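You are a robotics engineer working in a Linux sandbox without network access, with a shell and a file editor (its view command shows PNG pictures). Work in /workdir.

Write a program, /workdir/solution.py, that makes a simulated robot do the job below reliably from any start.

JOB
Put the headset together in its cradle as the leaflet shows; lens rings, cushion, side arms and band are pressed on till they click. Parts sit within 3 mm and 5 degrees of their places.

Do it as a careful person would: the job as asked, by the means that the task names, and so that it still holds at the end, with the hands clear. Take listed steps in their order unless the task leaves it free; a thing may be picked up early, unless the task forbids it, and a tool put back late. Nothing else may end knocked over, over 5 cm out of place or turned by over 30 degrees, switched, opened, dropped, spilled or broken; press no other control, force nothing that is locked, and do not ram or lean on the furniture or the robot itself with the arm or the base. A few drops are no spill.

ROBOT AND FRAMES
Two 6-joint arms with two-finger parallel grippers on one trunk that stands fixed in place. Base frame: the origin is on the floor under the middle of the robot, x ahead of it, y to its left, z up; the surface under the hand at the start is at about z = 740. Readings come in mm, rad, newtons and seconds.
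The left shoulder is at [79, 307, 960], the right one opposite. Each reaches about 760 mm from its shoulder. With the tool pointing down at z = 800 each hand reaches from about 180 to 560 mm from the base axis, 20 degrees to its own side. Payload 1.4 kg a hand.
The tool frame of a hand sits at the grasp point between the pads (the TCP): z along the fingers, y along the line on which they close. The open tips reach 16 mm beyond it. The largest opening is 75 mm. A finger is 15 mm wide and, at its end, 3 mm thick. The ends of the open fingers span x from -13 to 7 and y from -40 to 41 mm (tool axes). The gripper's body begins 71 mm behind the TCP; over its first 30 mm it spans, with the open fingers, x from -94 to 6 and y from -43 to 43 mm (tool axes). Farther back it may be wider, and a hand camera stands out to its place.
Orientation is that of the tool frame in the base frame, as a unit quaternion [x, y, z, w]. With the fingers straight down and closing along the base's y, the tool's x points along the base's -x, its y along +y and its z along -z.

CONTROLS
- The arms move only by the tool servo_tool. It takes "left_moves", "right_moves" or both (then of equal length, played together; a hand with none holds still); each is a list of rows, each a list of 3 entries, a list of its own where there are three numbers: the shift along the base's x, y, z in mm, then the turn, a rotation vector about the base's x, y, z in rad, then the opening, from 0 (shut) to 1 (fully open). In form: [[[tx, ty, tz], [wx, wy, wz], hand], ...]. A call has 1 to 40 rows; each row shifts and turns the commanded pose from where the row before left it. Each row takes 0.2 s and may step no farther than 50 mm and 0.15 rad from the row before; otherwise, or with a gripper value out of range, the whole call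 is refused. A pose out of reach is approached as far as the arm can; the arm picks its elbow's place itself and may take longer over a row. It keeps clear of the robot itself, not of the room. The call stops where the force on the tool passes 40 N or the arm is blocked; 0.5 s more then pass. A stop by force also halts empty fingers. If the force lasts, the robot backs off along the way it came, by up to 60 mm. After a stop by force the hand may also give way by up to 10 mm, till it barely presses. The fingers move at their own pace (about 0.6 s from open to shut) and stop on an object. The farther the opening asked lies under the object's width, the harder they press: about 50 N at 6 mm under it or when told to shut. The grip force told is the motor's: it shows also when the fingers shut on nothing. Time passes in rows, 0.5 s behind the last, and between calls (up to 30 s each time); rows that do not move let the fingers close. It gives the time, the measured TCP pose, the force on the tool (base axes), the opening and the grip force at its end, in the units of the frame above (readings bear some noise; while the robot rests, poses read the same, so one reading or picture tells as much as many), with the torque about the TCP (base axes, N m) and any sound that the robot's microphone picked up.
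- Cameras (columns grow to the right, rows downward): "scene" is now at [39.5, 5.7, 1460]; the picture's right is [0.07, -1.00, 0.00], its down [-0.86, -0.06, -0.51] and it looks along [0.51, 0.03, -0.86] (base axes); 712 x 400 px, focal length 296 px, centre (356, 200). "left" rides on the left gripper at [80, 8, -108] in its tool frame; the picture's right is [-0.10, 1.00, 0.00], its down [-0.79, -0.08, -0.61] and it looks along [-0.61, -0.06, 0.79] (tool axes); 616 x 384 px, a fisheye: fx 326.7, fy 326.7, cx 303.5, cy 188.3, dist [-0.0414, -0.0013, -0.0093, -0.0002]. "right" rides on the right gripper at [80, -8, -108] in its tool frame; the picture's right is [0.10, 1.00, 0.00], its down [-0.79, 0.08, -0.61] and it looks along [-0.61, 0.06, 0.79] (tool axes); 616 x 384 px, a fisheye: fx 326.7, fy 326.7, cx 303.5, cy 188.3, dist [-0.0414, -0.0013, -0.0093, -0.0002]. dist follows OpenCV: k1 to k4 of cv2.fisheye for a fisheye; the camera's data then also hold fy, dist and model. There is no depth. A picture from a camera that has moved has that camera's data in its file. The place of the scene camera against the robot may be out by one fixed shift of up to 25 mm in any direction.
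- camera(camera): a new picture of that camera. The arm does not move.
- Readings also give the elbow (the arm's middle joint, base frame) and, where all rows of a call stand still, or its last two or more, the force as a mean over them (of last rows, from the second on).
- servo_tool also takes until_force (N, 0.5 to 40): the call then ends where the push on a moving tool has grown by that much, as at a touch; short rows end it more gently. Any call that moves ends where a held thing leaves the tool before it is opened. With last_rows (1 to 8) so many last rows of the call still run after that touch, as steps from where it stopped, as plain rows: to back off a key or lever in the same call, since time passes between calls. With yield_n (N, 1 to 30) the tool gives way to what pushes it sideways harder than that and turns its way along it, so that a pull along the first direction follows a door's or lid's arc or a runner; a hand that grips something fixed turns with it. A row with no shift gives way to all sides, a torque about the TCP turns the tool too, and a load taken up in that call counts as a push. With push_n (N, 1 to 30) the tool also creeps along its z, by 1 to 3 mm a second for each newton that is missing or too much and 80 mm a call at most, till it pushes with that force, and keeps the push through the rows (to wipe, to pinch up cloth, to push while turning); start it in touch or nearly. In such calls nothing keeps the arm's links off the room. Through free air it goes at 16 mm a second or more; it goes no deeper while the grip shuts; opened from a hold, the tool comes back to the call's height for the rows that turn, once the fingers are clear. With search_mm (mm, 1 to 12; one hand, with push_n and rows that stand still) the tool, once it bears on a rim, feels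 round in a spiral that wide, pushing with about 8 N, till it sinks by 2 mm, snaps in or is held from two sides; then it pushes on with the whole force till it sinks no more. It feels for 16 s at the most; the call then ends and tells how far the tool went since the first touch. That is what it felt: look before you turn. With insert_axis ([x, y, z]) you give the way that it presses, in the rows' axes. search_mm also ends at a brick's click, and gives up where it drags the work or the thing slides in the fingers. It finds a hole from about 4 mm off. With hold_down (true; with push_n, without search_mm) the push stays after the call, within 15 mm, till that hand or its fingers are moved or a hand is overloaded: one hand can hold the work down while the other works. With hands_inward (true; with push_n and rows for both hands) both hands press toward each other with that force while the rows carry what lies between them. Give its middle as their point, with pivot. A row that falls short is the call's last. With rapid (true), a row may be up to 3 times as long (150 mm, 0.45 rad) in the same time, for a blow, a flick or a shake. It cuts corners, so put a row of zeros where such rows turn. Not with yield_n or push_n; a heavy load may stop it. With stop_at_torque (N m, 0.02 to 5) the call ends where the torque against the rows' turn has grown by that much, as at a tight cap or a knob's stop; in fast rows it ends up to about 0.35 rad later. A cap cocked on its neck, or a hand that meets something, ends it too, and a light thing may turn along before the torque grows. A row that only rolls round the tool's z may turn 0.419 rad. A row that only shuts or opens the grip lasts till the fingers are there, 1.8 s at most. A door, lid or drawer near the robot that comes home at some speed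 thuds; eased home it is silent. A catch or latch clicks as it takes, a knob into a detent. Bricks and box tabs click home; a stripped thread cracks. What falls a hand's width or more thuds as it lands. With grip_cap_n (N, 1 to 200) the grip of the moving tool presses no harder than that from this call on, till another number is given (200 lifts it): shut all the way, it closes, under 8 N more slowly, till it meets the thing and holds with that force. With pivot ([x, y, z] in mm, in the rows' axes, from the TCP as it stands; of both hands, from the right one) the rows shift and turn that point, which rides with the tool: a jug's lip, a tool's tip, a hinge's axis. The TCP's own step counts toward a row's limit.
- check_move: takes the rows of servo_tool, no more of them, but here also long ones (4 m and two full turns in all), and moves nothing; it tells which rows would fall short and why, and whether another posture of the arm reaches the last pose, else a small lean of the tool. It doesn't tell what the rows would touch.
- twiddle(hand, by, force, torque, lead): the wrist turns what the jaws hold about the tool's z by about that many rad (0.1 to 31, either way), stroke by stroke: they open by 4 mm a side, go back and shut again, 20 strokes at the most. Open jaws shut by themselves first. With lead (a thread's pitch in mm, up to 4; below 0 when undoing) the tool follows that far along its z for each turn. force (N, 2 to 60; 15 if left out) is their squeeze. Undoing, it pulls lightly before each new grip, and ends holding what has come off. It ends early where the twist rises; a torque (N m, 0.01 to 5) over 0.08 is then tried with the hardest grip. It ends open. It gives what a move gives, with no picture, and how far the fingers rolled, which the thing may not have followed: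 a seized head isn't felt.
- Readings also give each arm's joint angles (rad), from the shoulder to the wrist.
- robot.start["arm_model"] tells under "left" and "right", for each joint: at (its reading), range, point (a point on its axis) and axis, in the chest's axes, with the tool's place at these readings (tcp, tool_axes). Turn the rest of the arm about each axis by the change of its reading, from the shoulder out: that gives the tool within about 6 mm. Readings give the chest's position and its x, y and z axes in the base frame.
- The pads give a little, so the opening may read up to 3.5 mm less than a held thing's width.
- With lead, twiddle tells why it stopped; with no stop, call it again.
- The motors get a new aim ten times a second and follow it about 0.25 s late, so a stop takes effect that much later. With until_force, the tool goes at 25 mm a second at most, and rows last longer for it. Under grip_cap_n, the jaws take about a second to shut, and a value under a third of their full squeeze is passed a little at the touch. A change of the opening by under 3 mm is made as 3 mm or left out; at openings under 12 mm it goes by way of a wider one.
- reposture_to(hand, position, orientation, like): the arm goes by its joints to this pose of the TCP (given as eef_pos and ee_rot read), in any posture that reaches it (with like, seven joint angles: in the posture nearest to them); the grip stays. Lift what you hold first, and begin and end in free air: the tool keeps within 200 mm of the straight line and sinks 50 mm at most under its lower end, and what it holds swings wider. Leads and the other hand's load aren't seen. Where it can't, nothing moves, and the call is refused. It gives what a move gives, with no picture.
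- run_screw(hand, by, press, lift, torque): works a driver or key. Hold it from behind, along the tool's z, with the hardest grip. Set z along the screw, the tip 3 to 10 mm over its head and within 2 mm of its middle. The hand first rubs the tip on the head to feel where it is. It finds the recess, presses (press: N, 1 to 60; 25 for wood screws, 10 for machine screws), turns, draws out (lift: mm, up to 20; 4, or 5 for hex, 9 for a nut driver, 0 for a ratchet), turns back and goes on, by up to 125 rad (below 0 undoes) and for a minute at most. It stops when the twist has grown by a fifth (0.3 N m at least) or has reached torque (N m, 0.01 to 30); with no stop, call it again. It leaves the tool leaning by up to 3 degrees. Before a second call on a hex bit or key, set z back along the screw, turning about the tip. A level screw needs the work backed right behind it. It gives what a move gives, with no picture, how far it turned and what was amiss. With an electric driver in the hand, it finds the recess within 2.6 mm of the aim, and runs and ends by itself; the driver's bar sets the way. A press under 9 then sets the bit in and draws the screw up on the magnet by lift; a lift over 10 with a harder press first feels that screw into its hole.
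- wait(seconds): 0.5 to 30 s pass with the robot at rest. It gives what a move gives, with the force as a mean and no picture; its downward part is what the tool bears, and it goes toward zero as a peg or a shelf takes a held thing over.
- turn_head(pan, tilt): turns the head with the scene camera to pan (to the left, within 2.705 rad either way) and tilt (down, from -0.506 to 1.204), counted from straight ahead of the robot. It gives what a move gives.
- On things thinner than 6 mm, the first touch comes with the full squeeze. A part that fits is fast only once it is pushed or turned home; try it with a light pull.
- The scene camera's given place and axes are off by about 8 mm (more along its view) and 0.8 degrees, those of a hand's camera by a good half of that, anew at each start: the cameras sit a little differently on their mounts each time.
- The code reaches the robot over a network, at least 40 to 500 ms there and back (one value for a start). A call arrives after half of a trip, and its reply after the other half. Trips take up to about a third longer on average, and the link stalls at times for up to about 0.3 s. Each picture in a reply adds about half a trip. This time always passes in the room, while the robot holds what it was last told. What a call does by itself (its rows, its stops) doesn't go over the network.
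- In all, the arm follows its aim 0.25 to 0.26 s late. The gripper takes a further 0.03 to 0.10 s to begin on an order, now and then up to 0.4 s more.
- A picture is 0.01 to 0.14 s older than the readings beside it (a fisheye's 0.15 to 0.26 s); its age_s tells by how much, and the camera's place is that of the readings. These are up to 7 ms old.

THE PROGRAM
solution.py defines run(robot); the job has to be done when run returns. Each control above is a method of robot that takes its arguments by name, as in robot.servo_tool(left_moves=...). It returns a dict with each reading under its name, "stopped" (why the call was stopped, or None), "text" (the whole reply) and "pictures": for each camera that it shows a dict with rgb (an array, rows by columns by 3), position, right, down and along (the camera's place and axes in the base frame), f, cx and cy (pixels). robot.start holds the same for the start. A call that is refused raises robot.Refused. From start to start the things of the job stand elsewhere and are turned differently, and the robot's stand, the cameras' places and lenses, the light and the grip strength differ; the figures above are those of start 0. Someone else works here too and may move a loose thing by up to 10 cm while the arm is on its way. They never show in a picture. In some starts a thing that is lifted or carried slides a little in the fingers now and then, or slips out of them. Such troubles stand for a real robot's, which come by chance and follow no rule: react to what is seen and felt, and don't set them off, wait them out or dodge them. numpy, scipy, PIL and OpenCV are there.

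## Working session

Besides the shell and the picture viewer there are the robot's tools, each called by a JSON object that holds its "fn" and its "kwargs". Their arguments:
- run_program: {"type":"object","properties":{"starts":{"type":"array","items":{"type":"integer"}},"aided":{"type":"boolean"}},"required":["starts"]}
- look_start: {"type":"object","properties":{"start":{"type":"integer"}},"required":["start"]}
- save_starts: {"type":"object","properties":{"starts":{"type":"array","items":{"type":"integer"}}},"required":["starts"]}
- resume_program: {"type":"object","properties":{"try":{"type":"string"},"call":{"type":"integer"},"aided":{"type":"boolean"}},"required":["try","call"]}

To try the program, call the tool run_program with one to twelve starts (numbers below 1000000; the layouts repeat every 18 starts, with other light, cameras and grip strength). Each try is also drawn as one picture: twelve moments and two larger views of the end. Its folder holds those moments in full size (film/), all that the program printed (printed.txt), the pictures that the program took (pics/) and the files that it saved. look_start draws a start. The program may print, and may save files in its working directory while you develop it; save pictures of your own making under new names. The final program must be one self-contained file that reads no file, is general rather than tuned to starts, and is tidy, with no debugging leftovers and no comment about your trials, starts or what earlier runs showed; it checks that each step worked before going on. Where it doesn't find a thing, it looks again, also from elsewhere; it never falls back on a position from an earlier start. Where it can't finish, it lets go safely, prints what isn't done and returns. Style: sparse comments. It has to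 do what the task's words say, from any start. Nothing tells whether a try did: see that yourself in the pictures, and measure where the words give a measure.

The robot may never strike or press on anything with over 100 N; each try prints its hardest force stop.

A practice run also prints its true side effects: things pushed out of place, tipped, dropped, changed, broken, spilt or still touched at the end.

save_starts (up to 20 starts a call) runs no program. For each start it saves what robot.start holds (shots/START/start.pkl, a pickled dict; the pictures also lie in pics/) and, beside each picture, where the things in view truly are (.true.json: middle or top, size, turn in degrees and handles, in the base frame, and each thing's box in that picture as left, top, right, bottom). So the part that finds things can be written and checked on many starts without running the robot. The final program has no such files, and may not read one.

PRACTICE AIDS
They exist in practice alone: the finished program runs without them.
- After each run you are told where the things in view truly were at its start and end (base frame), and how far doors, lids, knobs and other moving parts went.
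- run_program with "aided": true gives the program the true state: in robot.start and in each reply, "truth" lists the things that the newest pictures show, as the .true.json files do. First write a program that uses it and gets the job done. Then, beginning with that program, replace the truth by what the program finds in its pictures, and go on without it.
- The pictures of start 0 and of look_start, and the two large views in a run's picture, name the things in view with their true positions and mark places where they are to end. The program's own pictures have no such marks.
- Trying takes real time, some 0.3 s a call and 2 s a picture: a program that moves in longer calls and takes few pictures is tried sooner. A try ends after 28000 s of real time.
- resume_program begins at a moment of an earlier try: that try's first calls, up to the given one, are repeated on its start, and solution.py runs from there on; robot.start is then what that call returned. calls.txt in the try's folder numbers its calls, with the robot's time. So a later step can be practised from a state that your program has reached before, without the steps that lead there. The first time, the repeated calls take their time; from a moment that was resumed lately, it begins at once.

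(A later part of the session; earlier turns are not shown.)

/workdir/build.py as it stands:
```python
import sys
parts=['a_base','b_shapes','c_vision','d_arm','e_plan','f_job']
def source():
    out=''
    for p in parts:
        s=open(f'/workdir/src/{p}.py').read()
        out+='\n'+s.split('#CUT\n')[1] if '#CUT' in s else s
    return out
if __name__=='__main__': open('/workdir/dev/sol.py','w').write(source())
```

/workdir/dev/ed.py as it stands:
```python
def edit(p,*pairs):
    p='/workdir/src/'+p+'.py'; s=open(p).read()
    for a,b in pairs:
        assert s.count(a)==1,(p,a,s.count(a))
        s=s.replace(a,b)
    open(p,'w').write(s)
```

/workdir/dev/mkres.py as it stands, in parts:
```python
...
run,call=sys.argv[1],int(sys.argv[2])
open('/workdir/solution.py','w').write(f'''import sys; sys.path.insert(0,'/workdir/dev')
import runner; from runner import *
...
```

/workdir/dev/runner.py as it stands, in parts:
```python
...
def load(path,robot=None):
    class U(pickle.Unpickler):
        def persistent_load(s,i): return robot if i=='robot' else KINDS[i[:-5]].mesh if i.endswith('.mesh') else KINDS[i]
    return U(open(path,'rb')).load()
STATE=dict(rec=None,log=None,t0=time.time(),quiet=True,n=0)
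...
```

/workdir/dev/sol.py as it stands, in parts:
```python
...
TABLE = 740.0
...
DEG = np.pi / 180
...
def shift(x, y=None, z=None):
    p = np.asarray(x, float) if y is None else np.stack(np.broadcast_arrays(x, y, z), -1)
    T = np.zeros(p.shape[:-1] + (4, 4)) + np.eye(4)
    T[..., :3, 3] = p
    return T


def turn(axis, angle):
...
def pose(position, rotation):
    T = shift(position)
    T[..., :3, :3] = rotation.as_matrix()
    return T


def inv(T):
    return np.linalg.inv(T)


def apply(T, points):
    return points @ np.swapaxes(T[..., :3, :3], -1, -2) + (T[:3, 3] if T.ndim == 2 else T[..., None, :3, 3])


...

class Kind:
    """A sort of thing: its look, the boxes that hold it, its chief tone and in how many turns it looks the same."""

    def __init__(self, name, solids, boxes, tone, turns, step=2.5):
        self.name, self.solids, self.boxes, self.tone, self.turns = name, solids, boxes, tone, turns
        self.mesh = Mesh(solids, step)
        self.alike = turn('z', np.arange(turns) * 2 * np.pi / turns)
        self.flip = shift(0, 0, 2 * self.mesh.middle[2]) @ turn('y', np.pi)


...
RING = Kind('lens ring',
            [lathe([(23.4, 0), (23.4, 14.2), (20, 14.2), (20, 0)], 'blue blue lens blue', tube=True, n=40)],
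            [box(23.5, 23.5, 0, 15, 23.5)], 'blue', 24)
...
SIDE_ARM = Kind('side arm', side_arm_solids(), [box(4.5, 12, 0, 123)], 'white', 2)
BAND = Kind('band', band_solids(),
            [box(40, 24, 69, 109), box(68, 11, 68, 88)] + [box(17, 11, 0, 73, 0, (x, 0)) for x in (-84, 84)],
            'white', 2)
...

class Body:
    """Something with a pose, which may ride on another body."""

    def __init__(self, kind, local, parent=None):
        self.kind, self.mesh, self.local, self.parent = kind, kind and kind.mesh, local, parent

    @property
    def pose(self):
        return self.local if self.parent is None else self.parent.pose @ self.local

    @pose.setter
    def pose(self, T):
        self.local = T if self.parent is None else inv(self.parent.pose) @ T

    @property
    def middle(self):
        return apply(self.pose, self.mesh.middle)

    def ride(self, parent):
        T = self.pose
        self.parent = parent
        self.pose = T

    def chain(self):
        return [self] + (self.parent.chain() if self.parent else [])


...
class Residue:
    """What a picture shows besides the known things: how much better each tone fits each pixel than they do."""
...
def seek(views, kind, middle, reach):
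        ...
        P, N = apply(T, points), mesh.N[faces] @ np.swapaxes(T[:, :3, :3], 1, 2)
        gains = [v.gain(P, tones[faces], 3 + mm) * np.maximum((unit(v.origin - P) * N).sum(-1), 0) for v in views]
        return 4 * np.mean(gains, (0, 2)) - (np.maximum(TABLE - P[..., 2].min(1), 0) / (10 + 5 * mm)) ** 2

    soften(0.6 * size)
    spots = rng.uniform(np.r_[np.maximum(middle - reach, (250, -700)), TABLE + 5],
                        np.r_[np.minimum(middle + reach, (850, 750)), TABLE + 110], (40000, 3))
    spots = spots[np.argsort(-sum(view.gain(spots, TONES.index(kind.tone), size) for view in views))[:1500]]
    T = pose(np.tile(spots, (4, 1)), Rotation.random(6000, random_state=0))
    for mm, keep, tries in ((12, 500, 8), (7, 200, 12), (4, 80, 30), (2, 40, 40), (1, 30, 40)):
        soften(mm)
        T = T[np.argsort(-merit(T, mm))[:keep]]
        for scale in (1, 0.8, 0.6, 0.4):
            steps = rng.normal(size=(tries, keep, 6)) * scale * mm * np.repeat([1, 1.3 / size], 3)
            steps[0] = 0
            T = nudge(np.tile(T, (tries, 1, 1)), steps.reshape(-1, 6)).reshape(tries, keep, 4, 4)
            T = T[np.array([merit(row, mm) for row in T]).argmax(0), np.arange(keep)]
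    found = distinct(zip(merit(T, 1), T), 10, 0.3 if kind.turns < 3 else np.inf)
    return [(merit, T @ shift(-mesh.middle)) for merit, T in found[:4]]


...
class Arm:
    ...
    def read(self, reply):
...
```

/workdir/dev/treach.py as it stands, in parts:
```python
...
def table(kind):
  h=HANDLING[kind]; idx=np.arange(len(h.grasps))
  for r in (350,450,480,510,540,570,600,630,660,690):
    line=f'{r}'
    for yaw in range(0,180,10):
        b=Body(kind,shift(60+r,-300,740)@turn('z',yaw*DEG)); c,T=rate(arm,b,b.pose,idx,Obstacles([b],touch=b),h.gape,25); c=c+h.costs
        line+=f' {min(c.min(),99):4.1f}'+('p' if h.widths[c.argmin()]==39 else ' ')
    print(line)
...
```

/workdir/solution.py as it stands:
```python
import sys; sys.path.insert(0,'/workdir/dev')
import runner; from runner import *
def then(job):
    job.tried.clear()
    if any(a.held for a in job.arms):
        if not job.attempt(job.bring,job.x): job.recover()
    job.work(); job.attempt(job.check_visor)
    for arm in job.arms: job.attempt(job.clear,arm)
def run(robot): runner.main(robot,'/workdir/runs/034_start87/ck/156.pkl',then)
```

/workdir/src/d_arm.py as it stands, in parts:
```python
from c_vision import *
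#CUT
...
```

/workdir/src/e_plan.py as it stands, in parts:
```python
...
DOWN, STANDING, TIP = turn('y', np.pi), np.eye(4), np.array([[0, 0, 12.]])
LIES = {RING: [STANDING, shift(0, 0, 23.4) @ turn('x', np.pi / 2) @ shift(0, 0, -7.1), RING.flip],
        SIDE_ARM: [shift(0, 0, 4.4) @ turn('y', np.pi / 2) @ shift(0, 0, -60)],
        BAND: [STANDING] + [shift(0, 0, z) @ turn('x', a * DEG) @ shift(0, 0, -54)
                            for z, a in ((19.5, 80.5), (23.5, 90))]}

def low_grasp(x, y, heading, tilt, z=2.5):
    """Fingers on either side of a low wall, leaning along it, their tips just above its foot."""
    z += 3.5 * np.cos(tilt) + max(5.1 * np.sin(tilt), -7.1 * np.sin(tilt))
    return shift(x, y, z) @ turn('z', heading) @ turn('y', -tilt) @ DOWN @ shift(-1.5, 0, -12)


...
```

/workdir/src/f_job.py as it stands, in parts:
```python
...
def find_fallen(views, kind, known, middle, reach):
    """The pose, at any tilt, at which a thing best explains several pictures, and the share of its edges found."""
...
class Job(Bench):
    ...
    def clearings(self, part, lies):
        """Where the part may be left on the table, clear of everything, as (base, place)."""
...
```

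```bash
cd /workdir && ls runs/*/fa/*.pkl | wc -l && cp dev/sol.py /tmp/sol_old.py && python3 - <<'E'
import sys; sys.path.insert(0,'/workdir/dev'); from ed import edit
edit('c_vision',
("""    T = pose(np.tile(spots, (4, 1)), Rotation.random(6000, random_state=0))
""","""    T = pose(np.tile(spots, (4, 1)), Rotation.random(6000, random_state=0))
    lying = turn('z', rng.uniform(0, 7, 3000)) @ rng.choice(kind.lies, 3000) @ shift(mesh.middle)
    lying[:, :3, 3] = np.c_[np.tile(spots[:, :2], (2, 1)), TABLE + lying[:, 2, 3]]
    T = np.vstack([T, lying])
"""))
s=open('/workdir/src/b_shapes.py').read(); print(s[s.index('class Kind'):s.index('LEAN =')])
E
grep -n "LIES\|STANDING" src/*.py | cut -c1-170
```

```text
234
class Kind:
    """A sort of thing: its look, the boxes that hold it, its chief tone and in how many turns it looks the same."""

    def __init__(self, name, solids, boxes, tone, turns, step=2.5):
        self.name, self.solids, self.boxes, self.tone, self.turns = name, solids, boxes, tone, turns
        self.mesh = Mesh(solids, step)
        self.alike = turn('z', np.arange(turns) * 2 * np.pi / turns)
        self.flip = shift(0, 0, 2 * self.mesh.middle[2]) @ turn('y', np.pi)



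src/e_plan.py:6:DOWN, STANDING, TIP = turn('y', np.pi), np.eye(4), np.array([[0, 0, 12.]])
src/e_plan.py:7:LIES = {RING: [STANDING, shift(0, 0, 23.4) @ turn('x', np.pi / 2) @ shift(0, 0, -7.1), RING.flip],
src/e_plan.py:9:        BAND: [STANDING] + [shift(0, 0, z) @ turn('x', a * DEG) @ shift(0, 0, -54)
src/e_plan.py:41:    site, lie = shift(0, 0, 82), inv(LIES[SIDE_ARM][0])
src/f_job.py:23:    lies = [lie @ A for lie in LIES.get(kind, [STANDING]) for A in kind.alike]
src/f_job.py:50:def find(picture, kind, spots, scene, doubt, lie=STANDING):
src/f_job.py:646:            places += self.clearings(part, LIES.get(part.kind, [STANDING]))
```

```bash
cd /workdir && python3 - <<'E'
import sys; sys.path.insert(0,'/workdir/dev'); from ed import edit
s=open('/workdir/src/e_plan.py').read()
a=s.index("LIES = {"); b=s.index("\n\ndef low_grasp")
s=s[:a]+s[b:]
open('/workdir/src/e_plan.py','w').write(s)
edit('e_plan',("DOWN, STANDING, TIP = turn('y', np.pi), np.eye(4), np.array([[0, 0, 12.]])","DOWN, TIP = turn('y', np.pi), np.array([[0, 0, 12.]])"),
("inv(LIES[SIDE_ARM][0])","inv(SIDE_ARM.lies[0])"))
edit('b_shapes',("""        self.flip = shift(0, 0, 2 * self.mesh.middle[2]) @ turn('y', np.pi)
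""","""        self.flip = shift(0, 0, 2 * self.mesh.middle[2]) @ turn('y', np.pi)
        self.lies = [np.eye(4)]
"""),
("""

class Body:""","""
# Other poses in which a part comes to rest on the table.
RING.lies += [shift(0, 0, 23.4) @ turn('x', np.pi / 2) @ shift(0, 0, -7.1), RING.flip]
SIDE_ARM.lies = [shift(0, 0, 4.4) @ turn('y', np.pi / 2) @ shift(0, 0, -60)]
BAND.lies += [shift(0, 0, z) @ turn('x', a * DEG) @ shift(0, 0, -54) for z, a in ((19.5, 80.5), (23.5, 90))]


class Body:"""))
edit('f_job',("for lie in LIES.get(kind, [STANDING]) for A","for lie in kind.lies for A"),
("doubt, lie=STANDING):","doubt, lie=np.eye(4)):"),
("self.clearings(part, LIES.get(part.kind, [STANDING]))","self.clearings(part, part.kind.lies)"))
E
python3 build.py; cat > dev/tseek.py <<'E'
import sys,glob; sys.path.insert(0,'/workdir/dev')
from runner import *
from multiprocessing import Pool
def one(f):
    STATE['log']=open('/dev/null','w')
    try: job,pics,part,known,middle,reach=load(f)
    except Exception as e: return None
    if reach>100: return None
    views=[Residue(p,known) for p in pics]; out=[]
    for new in (0,1):
        lies=part.kind.lies
        if not new: part.kind.lies=[shift(0,0,500)]
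        T,share=find_fallen(views,part.kind,known,middle,reach); part.kind.lies=lies
        out.append((share,apply(T,part.mesh.middle)))
    return f[14:],part.kind.name,out
if __name__=='__main__':
    fs=sorted(glob.glob('/workdir/runs/03[04]*/fa/*.pkl')+glob.glob('/workdir/runs/02[4-9]*/fa/*.pkl'))
    n=0;ok=np.zeros(2)
    for r in Pool(2).imap(one,fs):
        if r:
            n+=1; s=np.array([o[0] for o in r[2]]); ok+=s>0.55
            if abs(s[0]-s[1])>0.1: print(r[0],r[1],r[2],flush=True)
    print(n,ok)
E
timeout 3000 python3 dev/tseek.py > /tmp/tseek.out 2>&1; cat /tmp/tseek.out
```

```text
Still running in the background as job /tmp/bash_jobs.1000/cfce886108d6 (pid 12132).
```

```bash
cat /tmp/tseek.out
```

```text
025_start1/fa/240.pkl cushion [(0.0, array([ 261. ,  135.4, 1253.9])), (0.3603344998659851, array([341.1, 135.6, 868.4]))]
025_start1/fa/363.pkl cushion [(0.0, array([ 262. ,  139.1, 1253.9])), (0.30578784345017723, array([360.9, 131.8, 864.4]))]
025_start3/fa/277.pkl lens ring [(0.0, array([ 798. ,   30.8, 1247.1])), (0.3395376630231047, array([760.9,  63.5, 756.8]))]
025_start4/fa/188.pkl lens ring [(0.756550599812098, array([541.9, -40.4, 757.4])), (0.8597909712345229, array([542. , -40.5, 757.4]))]
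025_start4/fa/236.pkl lens ring [(0.24281658654770114, array([540.2, -42.5, 763.1])), (0.3550105444437004, array([541. , -42.6, 760.7]))]
025_start4/fa/252.pkl lens ring [(0.8671716642384661, array([542.1, -40.6, 757.5])), (0.2465189699375025, array([541. , -43.8, 761.1]))]
025_start4/fa/268.pkl lens ring [(0.8402191945416706, array([542. , -40.3, 757.8])), (0.7172613784038013, array([541.4, -39.9, 758.6]))]
026_start6/fa/279.pkl side arm [(0.5732161470173068, array([556.6, -86.5, 751.4])), (0.696587805647079, array([557.8, -86.6, 748.3]))]
026_start6/fa/296.pkl side arm [(0.6646335748374644, array([557.4, -86.3, 750.4])), (0.8623558849749953, array([558. , -86.4, 750.1]))]
026_start6/fa/312.pkl side arm [(0.6722949918470161, array([559.5, -86.2, 750.3])), (0.8408466271039161, array([557.8, -86.4, 750.4]))]
030_start1/fa/355.pkl band [(0.6345282758592997, array([ 664.7, -216.9,  792.8])), (0.8430165975140765, array([ 663.5, -215. ,  793.8]))]
030_start12/fa/296.pkl band [(0.8088680128634624, array([617.4, -47.3, 793.3])), (0.7069391069779232, array([616.5, -47.5, 792.7]))]
111 [96. 95.]
```

```bash
cd /workdir && ls && python3 build.py && cp dev/wrapper.py solution.py && cat dev/wrapper.py && wc -l src/*.py
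```

```text
build.py
dev
nt
nv
ov
pics
runs
shots
solution.py
src
src_023
src_034
start0
import sys; sys.path.insert(0,'/workdir/dev')
import runner
def run(robot): runner.main(robot)
   125 src/a_base.py
   238 src/b_shapes.py
   416 src/c_vision.py
   328 src/d_arm.py
   146 src/e_plan.py
   910 src/f_job.py
  2163 total
```

{"fn": "run_program", "kwargs": {"starts": [91,92,93,94,95,96,97,98,99,100,101,102]}}

```text
start 91: the program ran to its end; ended at 565 s after 258 calls; force stops 0; side effects: none; picture: runs/038_start91/film.png
truly, at the start (base frame, mm): spacer frame middle [351.0, -53.0, 746.0], turned -92.0 degrees; lens ring middle [621.0, -136.0, 747.0], turned -32.0 degrees; side arm middle [460.0, -229.0, 807.0], turned 12.0 degrees; lens ring middle [355.0, -297.0, 747.0], turned -76.0 degrees; side arm middle [504.0, -220.0, 807.0], turned 12.0 degrees; face cushion middle [455.0, 264.0, 754.0], turned -122.0 degrees; battery band middle [437.0, -428.0, 798.0], turned 29.0 degrees; band rest middle [522.0, -415.0, 751.0], turned 8.0 degrees; slotted block middle [482.0, -224.0, 752.0], turned 12.0 degrees; headset visor middle [500.0, -30.0, 783.0], turned -90.0 degrees
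truly, at the end (base frame, mm): spacer frame middle [499.0, -32.0, 800.0], turned -90.0 degrees; lens ring middle [509.0, 1.0, 802.0], turned -36.0 degrees; side arm middle [499.0, 63.0, 832.0], turned 89.0 degrees; lens ring middle [509.0, -63.0, 802.0], turned 29.0 degrees; side arm middle [499.0, -125.0, 832.0], turned 90.0 degrees; face cushion middle [499.0, -31.0, 820.0], turned -90.0 degrees; battery band middle [499.0, -31.0, 919.0], turned 90.0 degrees
The headset is together in its cradle.

start 92: the program ran to its end; ended at 616 s after 257 calls; force stops 0; side effects: none; picture: runs/038_start92/film.png
truly, at the start (base frame, mm): spacer frame middle [568.0, 189.0, 746.0], turned -175.0 degrees; lens ring middle [360.0, 39.0, 747.0], turned 110.0 degrees; side arm middle [358.0, -235.0, 807.0], turned 23.0 degrees; lens ring middle [561.0, -260.0, 747.0], turned -85.0 degrees; side arm middle [400.0, -217.0, 807.0], turned 23.0 degrees; face cushion middle [572.0, 365.0, 754.0], turned -1.0 degrees; battery band middle [511.0, -438.0, 794.0], turned 88.0 degrees; slotted block middle [379.0, -226.0, 752.0], turned 23.0 degrees; headset visor middle [500.0, 20.0, 783.0], turned -90.0 degrees; band rest middle [540.0, -377.0, 751.0], turned 20.0 degrees
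truly, at the end (base frame, mm): spacer frame middle [500.0, 20.0, 800.0], turned -90.0 degrees; lens ring middle [509.0, 51.0, 802.0], turned 125.0 degrees; side arm middle [499.0, 113.0, 832.0], turned 90.0 degrees; lens ring middle [510.0, -13.0, 802.0], turned -55.0 degrees; side arm middle [500.0, -75.0, 832.0], turned 91.0 degrees; face cushion middle [500.0, 19.0, 820.0], turned -90.0 degrees; battery band middle [500.0, 19.0, 919.0], turned -89.0 degrees
The headset is together in its cradle.

start 93: the program ran to its end; ended at 572 s after 272 calls; force stops 0; side effects: none; picture: runs/038_start93/film.png
truly, at the start (base frame, mm): spacer frame middle [377.0, 256.0, 746.0], turned 10.0 degrees; lens ring middle [360.0, 43.0, 747.0], turned -122.0 degrees; side arm middle [482.0, -81.0, 807.0], turned 1.0 degrees; lens ring middle [353.0, -172.0, 747.0], turned 175.0 degrees; side arm middle [527.0, -80.0, 807.0], turned 1.0 degrees; face cushion middle [398.0, 457.0, 754.0], turned 59.0 degrees; battery band middle [596.0, -338.0, 794.0], turned 83.0 degrees; slotted block middle [505.0, -81.0, 752.0], turned 1.0 degrees; band rest middle [512.0, -286.0, 751.0], turned -1.0 degrees; headset visor middle [500.0, 70.0, 783.0], turned -90.0 degrees
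truly, at the end (base frame, mm): spacer frame middle [499.0, 69.0, 800.0], turned -90.0 degrees; lens ring middle [509.0, 101.0, 802.0], turned -134.0 degrees; side arm middle [499.0, 163.0, 832.0], turned -90.0 degrees; lens ring middle [509.0, 37.0, 802.0], turned -163.0 degrees; side arm middle [499.0, -25.0, 832.0], turned 90.0 degrees; face cushion middle [499.0, 69.0, 820.0], turned -90.0 degrees; battery band middle [499.0, 69.0, 919.0], turned 90.0 degrees
The headset is together in its cradle.

start 94: the program ran to its end; ended at 617 s after 279 calls; force stops 0; side effects: none; picture: runs/038_start94/film.png
truly, at the start (base frame, mm): spacer frame middle [383.0, 305.0, 746.0], turned -161.0 degrees; lens ring middle [384.0, 25.0, 747.0], turned 126.0 degrees; side arm middle [470.0, -130.0, 807.0], turned -40.0 degrees; lens ring middle [643.0, -197.0, 747.0], turned 0.0 degrees; side arm middle [505.0, -158.0, 807.0], turned -40.0 degrees; face cushion middle [517.0, 444.0, 754.0], turned 1.0 degrees; battery band middle [602.0, -368.0, 798.0], turned 173.0 degrees; slotted block middle [487.0, -144.0, 752.0], turned -40.0 degrees; headset visor middle [500.0, 70.0, 783.0], turned -90.0 degrees; band rest middle [570.0, -348.0, 751.0], turned 17.0 degrees
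truly, at the end (base frame, mm): spacer frame middle [500.0, 69.0, 800.0], turned -91.0 degrees; lens ring middle [511.0, 101.0, 802.0], turned 93.0 degrees; side arm middle [502.0, 163.0, 832.0], turned -93.0 degrees; lens ring middle [509.0, 37.0, 802.0], turned 45.0 degrees; side arm middle [498.0, -25.0, 832.0], turned -91.0 degrees; face cushion middle [500.0, 69.0, 820.0], turned -91.0 degrees; battery band middle [500.0, 69.0, 919.0], turned -91.0 degrees
the spacer is no longer where it was
The headset is together in its cradle.

start 95: the program ran to its end; ended at 637 s after 277 calls; force stops 0; side effects: none; picture: runs/038_start95/film.png
truly, at the start (base frame, mm): spacer frame middle [357.0, 230.0, 746.0], turned -83.0 degrees; lens ring middle [403.0, -11.0, 747.0], turned 5.0 degrees; side arm middle [462.0, -159.0, 807.0], turned -1.0 degrees; lens ring middle [518.0, -25.0, 747.0], turned 179.0 degrees; side arm middle [507.0, -159.0, 807.0], turned -1.0 degrees; face cushion middle [396.0, 526.0, 754.0], turned 90.0 degrees; battery band middle [433.0, -320.0, 798.0], turned -148.0 degrees; headset visor middle [500.0, 120.0, 783.0], turned -90.0 degrees; slotted block middle [485.0, -159.0, 752.0], turned -1.0 degrees; band rest middle [461.0, -265.0, 751.0], turned 10.0 degrees
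truly, at the end (base frame, mm): spacer frame middle [499.0, 119.0, 800.0], turned -90.0 degrees; lens ring middle [509.0, 151.0, 802.0], turned -57.0 degrees; side arm middle [499.0, 213.0, 832.0], turned -89.0 degrees; lens ring middle [509.0, 87.0, 802.0], turned 160.0 degrees; side arm middle [499.0, 25.0, 832.0], turned -90.0 degrees; face cushion middle [499.0, 119.0, 820.0], turned -90.0 degrees; battery band middle [499.0, 119.0, 919.0], turned -90.0 degrees
the lens ring is no longer where it was
the cushion did not click
The headset is together in its cradle.

start 96: the program ran to its end; ended at 602 s after 252 calls; force stops 0; side effects: none; picture: runs/038_start96/film.png
truly, at the start (base frame, mm): spacer frame middle [474.0, 221.0, 746.0], turned -4.0 degrees; lens ring middle [303.0, -174.0, 747.0], turned 89.0 degrees; side arm middle [474.0, -168.0, 807.0], turned 31.0 degrees; lens ring middle [399.0, 57.0, 747.0], turned 131.0 degrees; side arm middle [513.0, -145.0, 807.0], turned 31.0 degrees; face cushion middle [398.0, 389.0, 754.0], turned -111.0 degrees; battery band middle [458.0, -422.0, 798.0], turned -29.0 degrees; slotted block middle [493.0, -157.0, 752.0], turned 31.0 degrees; band rest middle [392.0, -365.0, 751.0], turned 2.0 degrees; headset visor middle [500.0, 20.0, 783.0], turned -90.0 degrees
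truly, at the end (base frame, mm): spacer frame middle [499.0, 19.0, 800.0], turned -90.0 degrees; lens ring middle [510.0, -13.0, 802.0], turned 45.0 degrees; side arm middle [499.0, 113.0, 832.0], turned 90.0 degrees; lens ring middle [509.0, 51.0, 802.0], turned 79.0 degrees; side arm middle [500.0, -75.0, 832.0], turned 90.0 degrees; face cushion middle [499.0, 19.0, 820.0], turned -90.0 degrees; battery band middle [499.0, 19.0, 919.0], turned 90.0 degrees; band rest middle [392.0, -365.0, 751.0], turned 2.0 degrees
The headset is together in its cradle.

start 97: the program ran to its end; ended at 637 s after 262 calls; force stops 0; side effects: none; picture: runs/038_start97/film.png
truly, at the start (base frame, mm): spacer frame middle [459.0, 309.0, 746.0], turned 1.0 degrees; lens ring middle [369.0, -2.0, 747.0], turned 7.0 degrees; side arm middle [576.0, -66.0, 807.0], turned 13.0 degrees; lens ring middle [502.0, -26.0, 747.0], turned -97.0 degrees; side arm middle [620.0, -56.0, 807.0], turned 13.0 degrees; face cushion middle [401.0, 487.0, 754.0], turned 8.0 degrees; battery band middle [382.0, -346.0, 798.0], turned -146.0 degrees; headset visor middle [500.0, 120.0, 783.0], turned -90.0 degrees; band rest middle [402.0, -290.0, 751.0], turned 8.0 degrees; slotted block middle [598.0, -61.0, 752.0], turned 13.0 degrees; leaflet middle [703.0, 239.0, 873.0], turned -95.0 degrees
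truly, at the end (base frame, mm): spacer frame middle [499.0, 119.0, 800.0], turned -90.0 degrees; lens ring middle [509.0, 151.0, 802.0], turned 5.0 degrees; side arm middle [499.0, 213.0, 832.0], turned -90.0 degrees; lens ring middle [510.0, 87.0, 802.0], turned -97.0 degrees; side arm middle [500.0, 25.0, 832.0], turned 90.0 degrees; face cushion middle [499.0, 119.0, 820.0], turned -90.0 degrees; battery band middle [499.0, 119.0, 919.0], turned -90.0 degrees
The headset is together in its cradle.

start 98: the program ran to its end; ended at 654 s after 301 calls; force stops 0; side effects: none; picture: runs/038_start98/film.png
truly, at the start (base frame, mm): spacer frame middle [610.0, 219.0, 746.0], turned -2.0 degrees; lens ring middle [360.0, 84.0, 747.0], turned 128.0 degrees; side arm middle [397.0, -192.0, 807.0], turned -16.0 degrees; lens ring middle [404.0, 5.0, 747.0], turned -84.0 degrees; side arm middle [441.0, -205.0, 807.0], turned -16.0 degrees; face cushion middle [598.0, 448.0, 754.0], turned -5.0 degrees; battery band middle [508.0, -394.0, 798.0], turned -7.0 degrees; slotted block middle [419.0, -198.0, 752.0], turned -16.0 degrees; band rest middle [564.0, -393.0, 751.0], turned -20.0 degrees; headset visor middle [550.0, 20.0, 783.0], turned -90.0 degrees
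truly, at the end (base frame, mm): spacer frame middle [549.0, 20.0, 800.0], turned -89.0 degrees; lens ring middle [559.0, 52.0, 802.0], turned 159.0 degrees; side arm middle [549.0, 114.0, 832.0], turned 89.0 degrees; lens ring middle [560.0, -12.0, 802.0], turned -68.0 degrees; side arm middle [550.0, -74.0, 832.0], turned -89.0 degrees; face cushion middle [550.0, 20.0, 820.0], turned -90.0 degrees; battery band middle [550.0, 20.0, 919.0], turned 90.0 degrees
the cushion did not click
The headset is together in its cradle.

start 99: the program ran to its end; ended at 611 s after 261 calls; force stops 0; side effects: none; picture: runs/038_start99/film.png
truly, at the start (base frame, mm): spacer frame middle [345.0, 161.0, 746.0], turned 166.0 degrees; lens ring middle [600.0, -138.0, 747.0], turned 68.0 degrees; side arm middle [562.0, -4.0, 807.0], turned 18.0 degrees; lens ring middle [481.0, -16.0, 747.0], turned -97.0 degrees; side arm middle [605.0, 9.0, 807.0], turned 18.0 degrees; face cushion middle [381.0, 583.0, 754.0], turned -76.0 degrees; battery band middle [442.0, -251.0, 798.0], turned -15.0 degrees; headset visor middle [500.0, 170.0, 783.0], turned -90.0 degrees; slotted block middle [584.0, 2.0, 752.0], turned 18.0 degrees; band rest middle [507.0, -249.0, 751.0], turned -5.0 degrees; leaflet middle [681.0, 294.0, 873.0], turned -88.0 degrees
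truly, at the end (base frame, mm): spacer frame middle [499.0, 169.0, 800.0], turned -90.0 degrees; lens ring middle [509.0, 137.0, 802.0], turned 122.0 degrees; side arm middle [500.0, 263.0, 832.0], turned -92.0 degrees; lens ring middle [510.0, 201.0, 802.0], turned -142.0 degrees; side arm middle [499.0, 75.0, 832.0], turned 89.0 degrees; face cushion middle [499.0, 169.0, 820.0], turned -90.0 degrees; battery band middle [499.0, 169.0, 919.0], turned 90.0 degrees
The headset is together in its cradle.

start 100: the program ran to its end; ended at 608 s after 268 calls; force stops 0; side effects: none; picture: runs/038_start100/film.png
truly, at the start (base frame, mm): spacer frame middle [380.0, 255.0, 746.0], turned -104.0 degrees; lens ring middle [405.0, -109.0, 747.0], turned 50.0 degrees; side arm middle [481.0, -164.0, 807.0], turned -1.0 degrees; lens ring middle [497.0, -52.0, 747.0], turned 125.0 degrees; side arm middle [526.0, -164.0, 807.0], turned -1.0 degrees; face cushion middle [563.0, 450.0, 754.0], turned 89.0 degrees; battery band middle [459.0, -285.0, 798.0], turned 39.0 degrees; slotted block middle [504.0, -164.0, 752.0], turned -1.0 degrees; band rest middle [541.0, -256.0, 751.0], turned 6.0 degrees; headset visor middle [550.0, 120.0, 783.0], turned -90.0 degrees
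truly, at the end (base frame, mm): spacer frame middle [549.0, 119.0, 800.0], turned -90.0 degrees; lens ring middle [559.0, 151.0, 802.0], turned 48.0 degrees; side arm middle [549.0, 213.0, 832.0], turned 90.0 degrees; lens ring middle [559.0, 87.0, 802.0], turned 126.0 degrees; side arm middle [549.0, 25.0, 832.0], turned -89.0 degrees; face cushion middle [549.0, 119.0, 820.0], turned -90.0 degrees; battery band middle [549.0, 119.0, 919.0], turned 90.0 degrees
the spacer is no longer where it was
The headset is together in its cradle.

start 101: the program ran to its end; ended at 696 s after 260 calls; force stops 0; side effects: none; picture: runs/038_start101/film.png
truly, at the start (base frame, mm): spacer frame middle [359.0, 318.0, 746.0], turned -119.0 degrees; lens ring middle [334.0, -115.0, 747.0], turned -20.0 degrees; side arm middle [476.0, -5.0, 807.0], turned -28.0 degrees; lens ring middle [360.0, 102.0, 747.0], turned 158.0 degrees; side arm middle [516.0, -27.0, 807.0], turned -28.0 degrees; face cushion middle [559.0, 422.0, 754.0], turned 12.0 degrees; battery band middle [505.0, -285.0, 798.0], turned 81.0 degrees; slotted block middle [496.0, -16.0, 752.0], turned -28.0 degrees; headset visor middle [500.0, 170.0, 783.0], turned -90.0 degrees; band rest middle [561.0, -235.0, 751.0], turned -29.0 degrees
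truly, at the end (base frame, mm): spacer frame middle [499.0, 170.0, 800.0], turned -91.0 degrees; lens ring middle [510.0, 201.0, 802.0], turned -20.0 degrees; side arm middle [501.0, 263.0, 832.0], turned -91.0 degrees; lens ring middle [509.0, 137.0, 802.0], turned 9.0 degrees; side arm middle [499.0, 75.0, 832.0], turned -90.0 degrees; face cushion middle [500.0, 169.0, 820.0], turned -91.0 degrees; battery band middle [500.0, 169.0, 919.0], turned 89.0 degrees
The headset is together in its cradle.

start 102: the program ran to its end; ended at 677 s after 296 calls; force stops 0; side effects: none; picture: runs/038_start102/film.png
truly, at the start (base frame, mm): spacer frame middle [444.0, 273.0, 746.0], turned -177.0 degrees; lens ring middle [309.0, -36.0, 747.0], turned -104.0 degrees; side arm middle [363.0, -221.0, 807.0], turned 11.0 degrees; lens ring middle [492.0, -90.0, 747.0], turned 127.0 degrees; side arm middle [407.0, -212.0, 807.0], turned 11.0 degrees; face cushion middle [362.0, 450.0, 754.0], turned 175.0 degrees; battery band middle [589.0, -352.0, 794.0], turned -126.0 degrees; slotted block middle [385.0, -217.0, 752.0], turned 11.0 degrees; band rest middle [480.0, -305.0, 751.0], turned 0.0 degrees
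truly, at the end (base frame, mm): spacer frame middle [499.0, 69.0, 800.0], turned -90.0 degrees; lens ring middle [509.0, 101.0, 802.0], turned -90.0 degrees; side arm middle [499.0, 163.0, 832.0], turned 90.0 degrees; lens ring middle [509.0, 37.0, 802.0], turned 159.0 degrees; side arm middle [499.0, -25.0, 832.0], turned 89.0 degrees; face cushion middle [499.0, 69.0, 820.0], turned -90.0 degrees; battery band middle [499.0, 69.0, 919.0], turned -90.0 degrees
the spacer slipped out of the fingers
the band slipped out of the fingers
The headset is together in its cradle.
```

View /workdir/runs/038_start102/film.png

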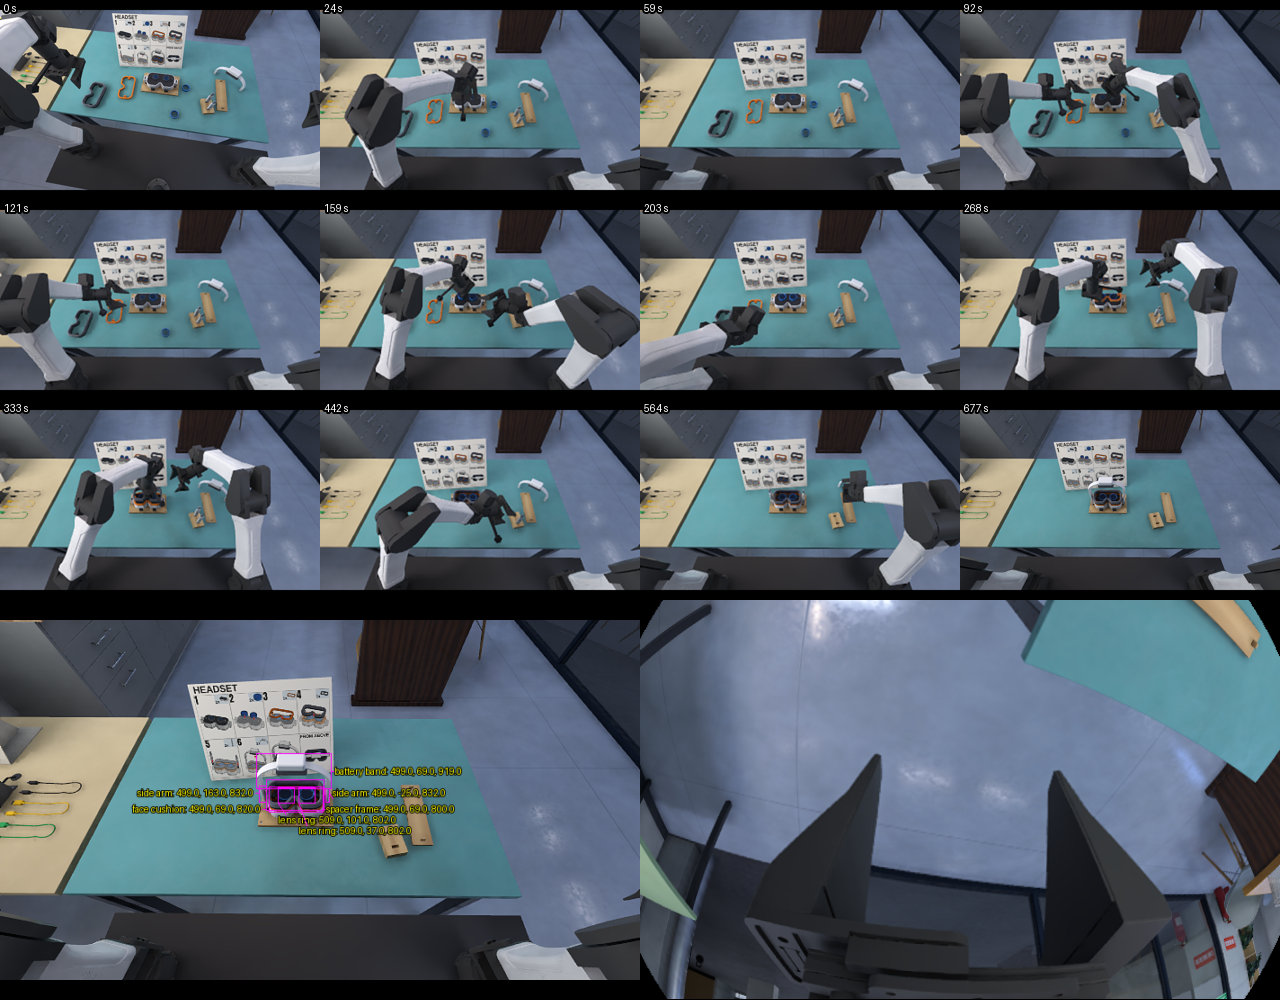

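```bash
cd /workdir && python3 dev/sm.py 038 2>&1 | head -60; cat runs/038_start102/printed.txt
```

```text
91: |24 leR16 s |60 leR12 s |89 spR26 |123 cuL3 s |153 siR61 s |191 siR61 s |223 baR26 s END258
92: |24 leL12 s |50 leR13 s |75 spL26 |110 cuL1 s |140 siR22 s |173 siL25 s |220 baR26 s END257
93: |24 leL14 s |55 leL12 s |80 spL1 |114 cuL0 a a s |168 siL62 s |201 siR62 s |233 baR100 s END272
94: |24 leR15 s |53 leL12 s |82 spL25 <85 the spacer is no longer where it was > moved91 |87 spL28 |123 cuL1 s |152 siR24 s |185 siL62 a s |242 baR27 s END279
95: |24 leL13 <27 the lens ring is no longer where it was > moved72 |32 leL16 s |60 leL12 s |87 spL1 |117 cuL0 <144 the cushion did not click > s |173 siR23 s |208 siL62 s |238 baR27 s END277
96: |24 leR13 s |57 leL13 s |84 spL2 |115 cuL1 s |145 siR22 s |181 siL24 s |216 baR26 s END252
97: |24 leL11 s |53 leR16 s |81 spL1 |115 cuL0 s |145 siR64 s |180 siL63 s |225 baR27 s END262
98: |24 leR15 a a s |79 leL14 s |107 spL102 |141 cuL5 <167 the cushion did not click > s |197 siL27 s |234 siR23 s |264 baR27 s END301
99: moved168 |26 leL14 s moved28 |57 leR17 s |82 spL24 |118 cuL0 s |144 siR64 s |178 siL61 s !r |212 baR28 a s END261
100: |24 leL14 s |53 leL13 s |80 spL2 <83 the spacer is no longer where it was > moved62 |85 spL26 |116 cuL21~ |135 cuL1 s |164 siR24 s |197 siL25 s |231 baR28 s END268
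101: |24 leL12 s |50 leL7 s |79 spL0 |109 cuL1 s |138 siR26 s |172 siL60 s |208 baR21~ |225 baR28 s END260
102: |24 leR15 s |51 leL12 s |83 spL26 !d <90 the spacer slipped out of the fingers > F0.99 [425 284 747] [0. 0. 1.] False |104 spL106 |136 cuL25 s |164 siL26 s |201 siL25 s |233 baR27 !d <243 the band slipped out of the fingers > F0.85 [ 573 -347 793] [0. 0. 1.] False |257 baR27 s END296
the spacer slipped out of the fingers
the band slipped out of the fingers
The headset is together in its cradle.
```

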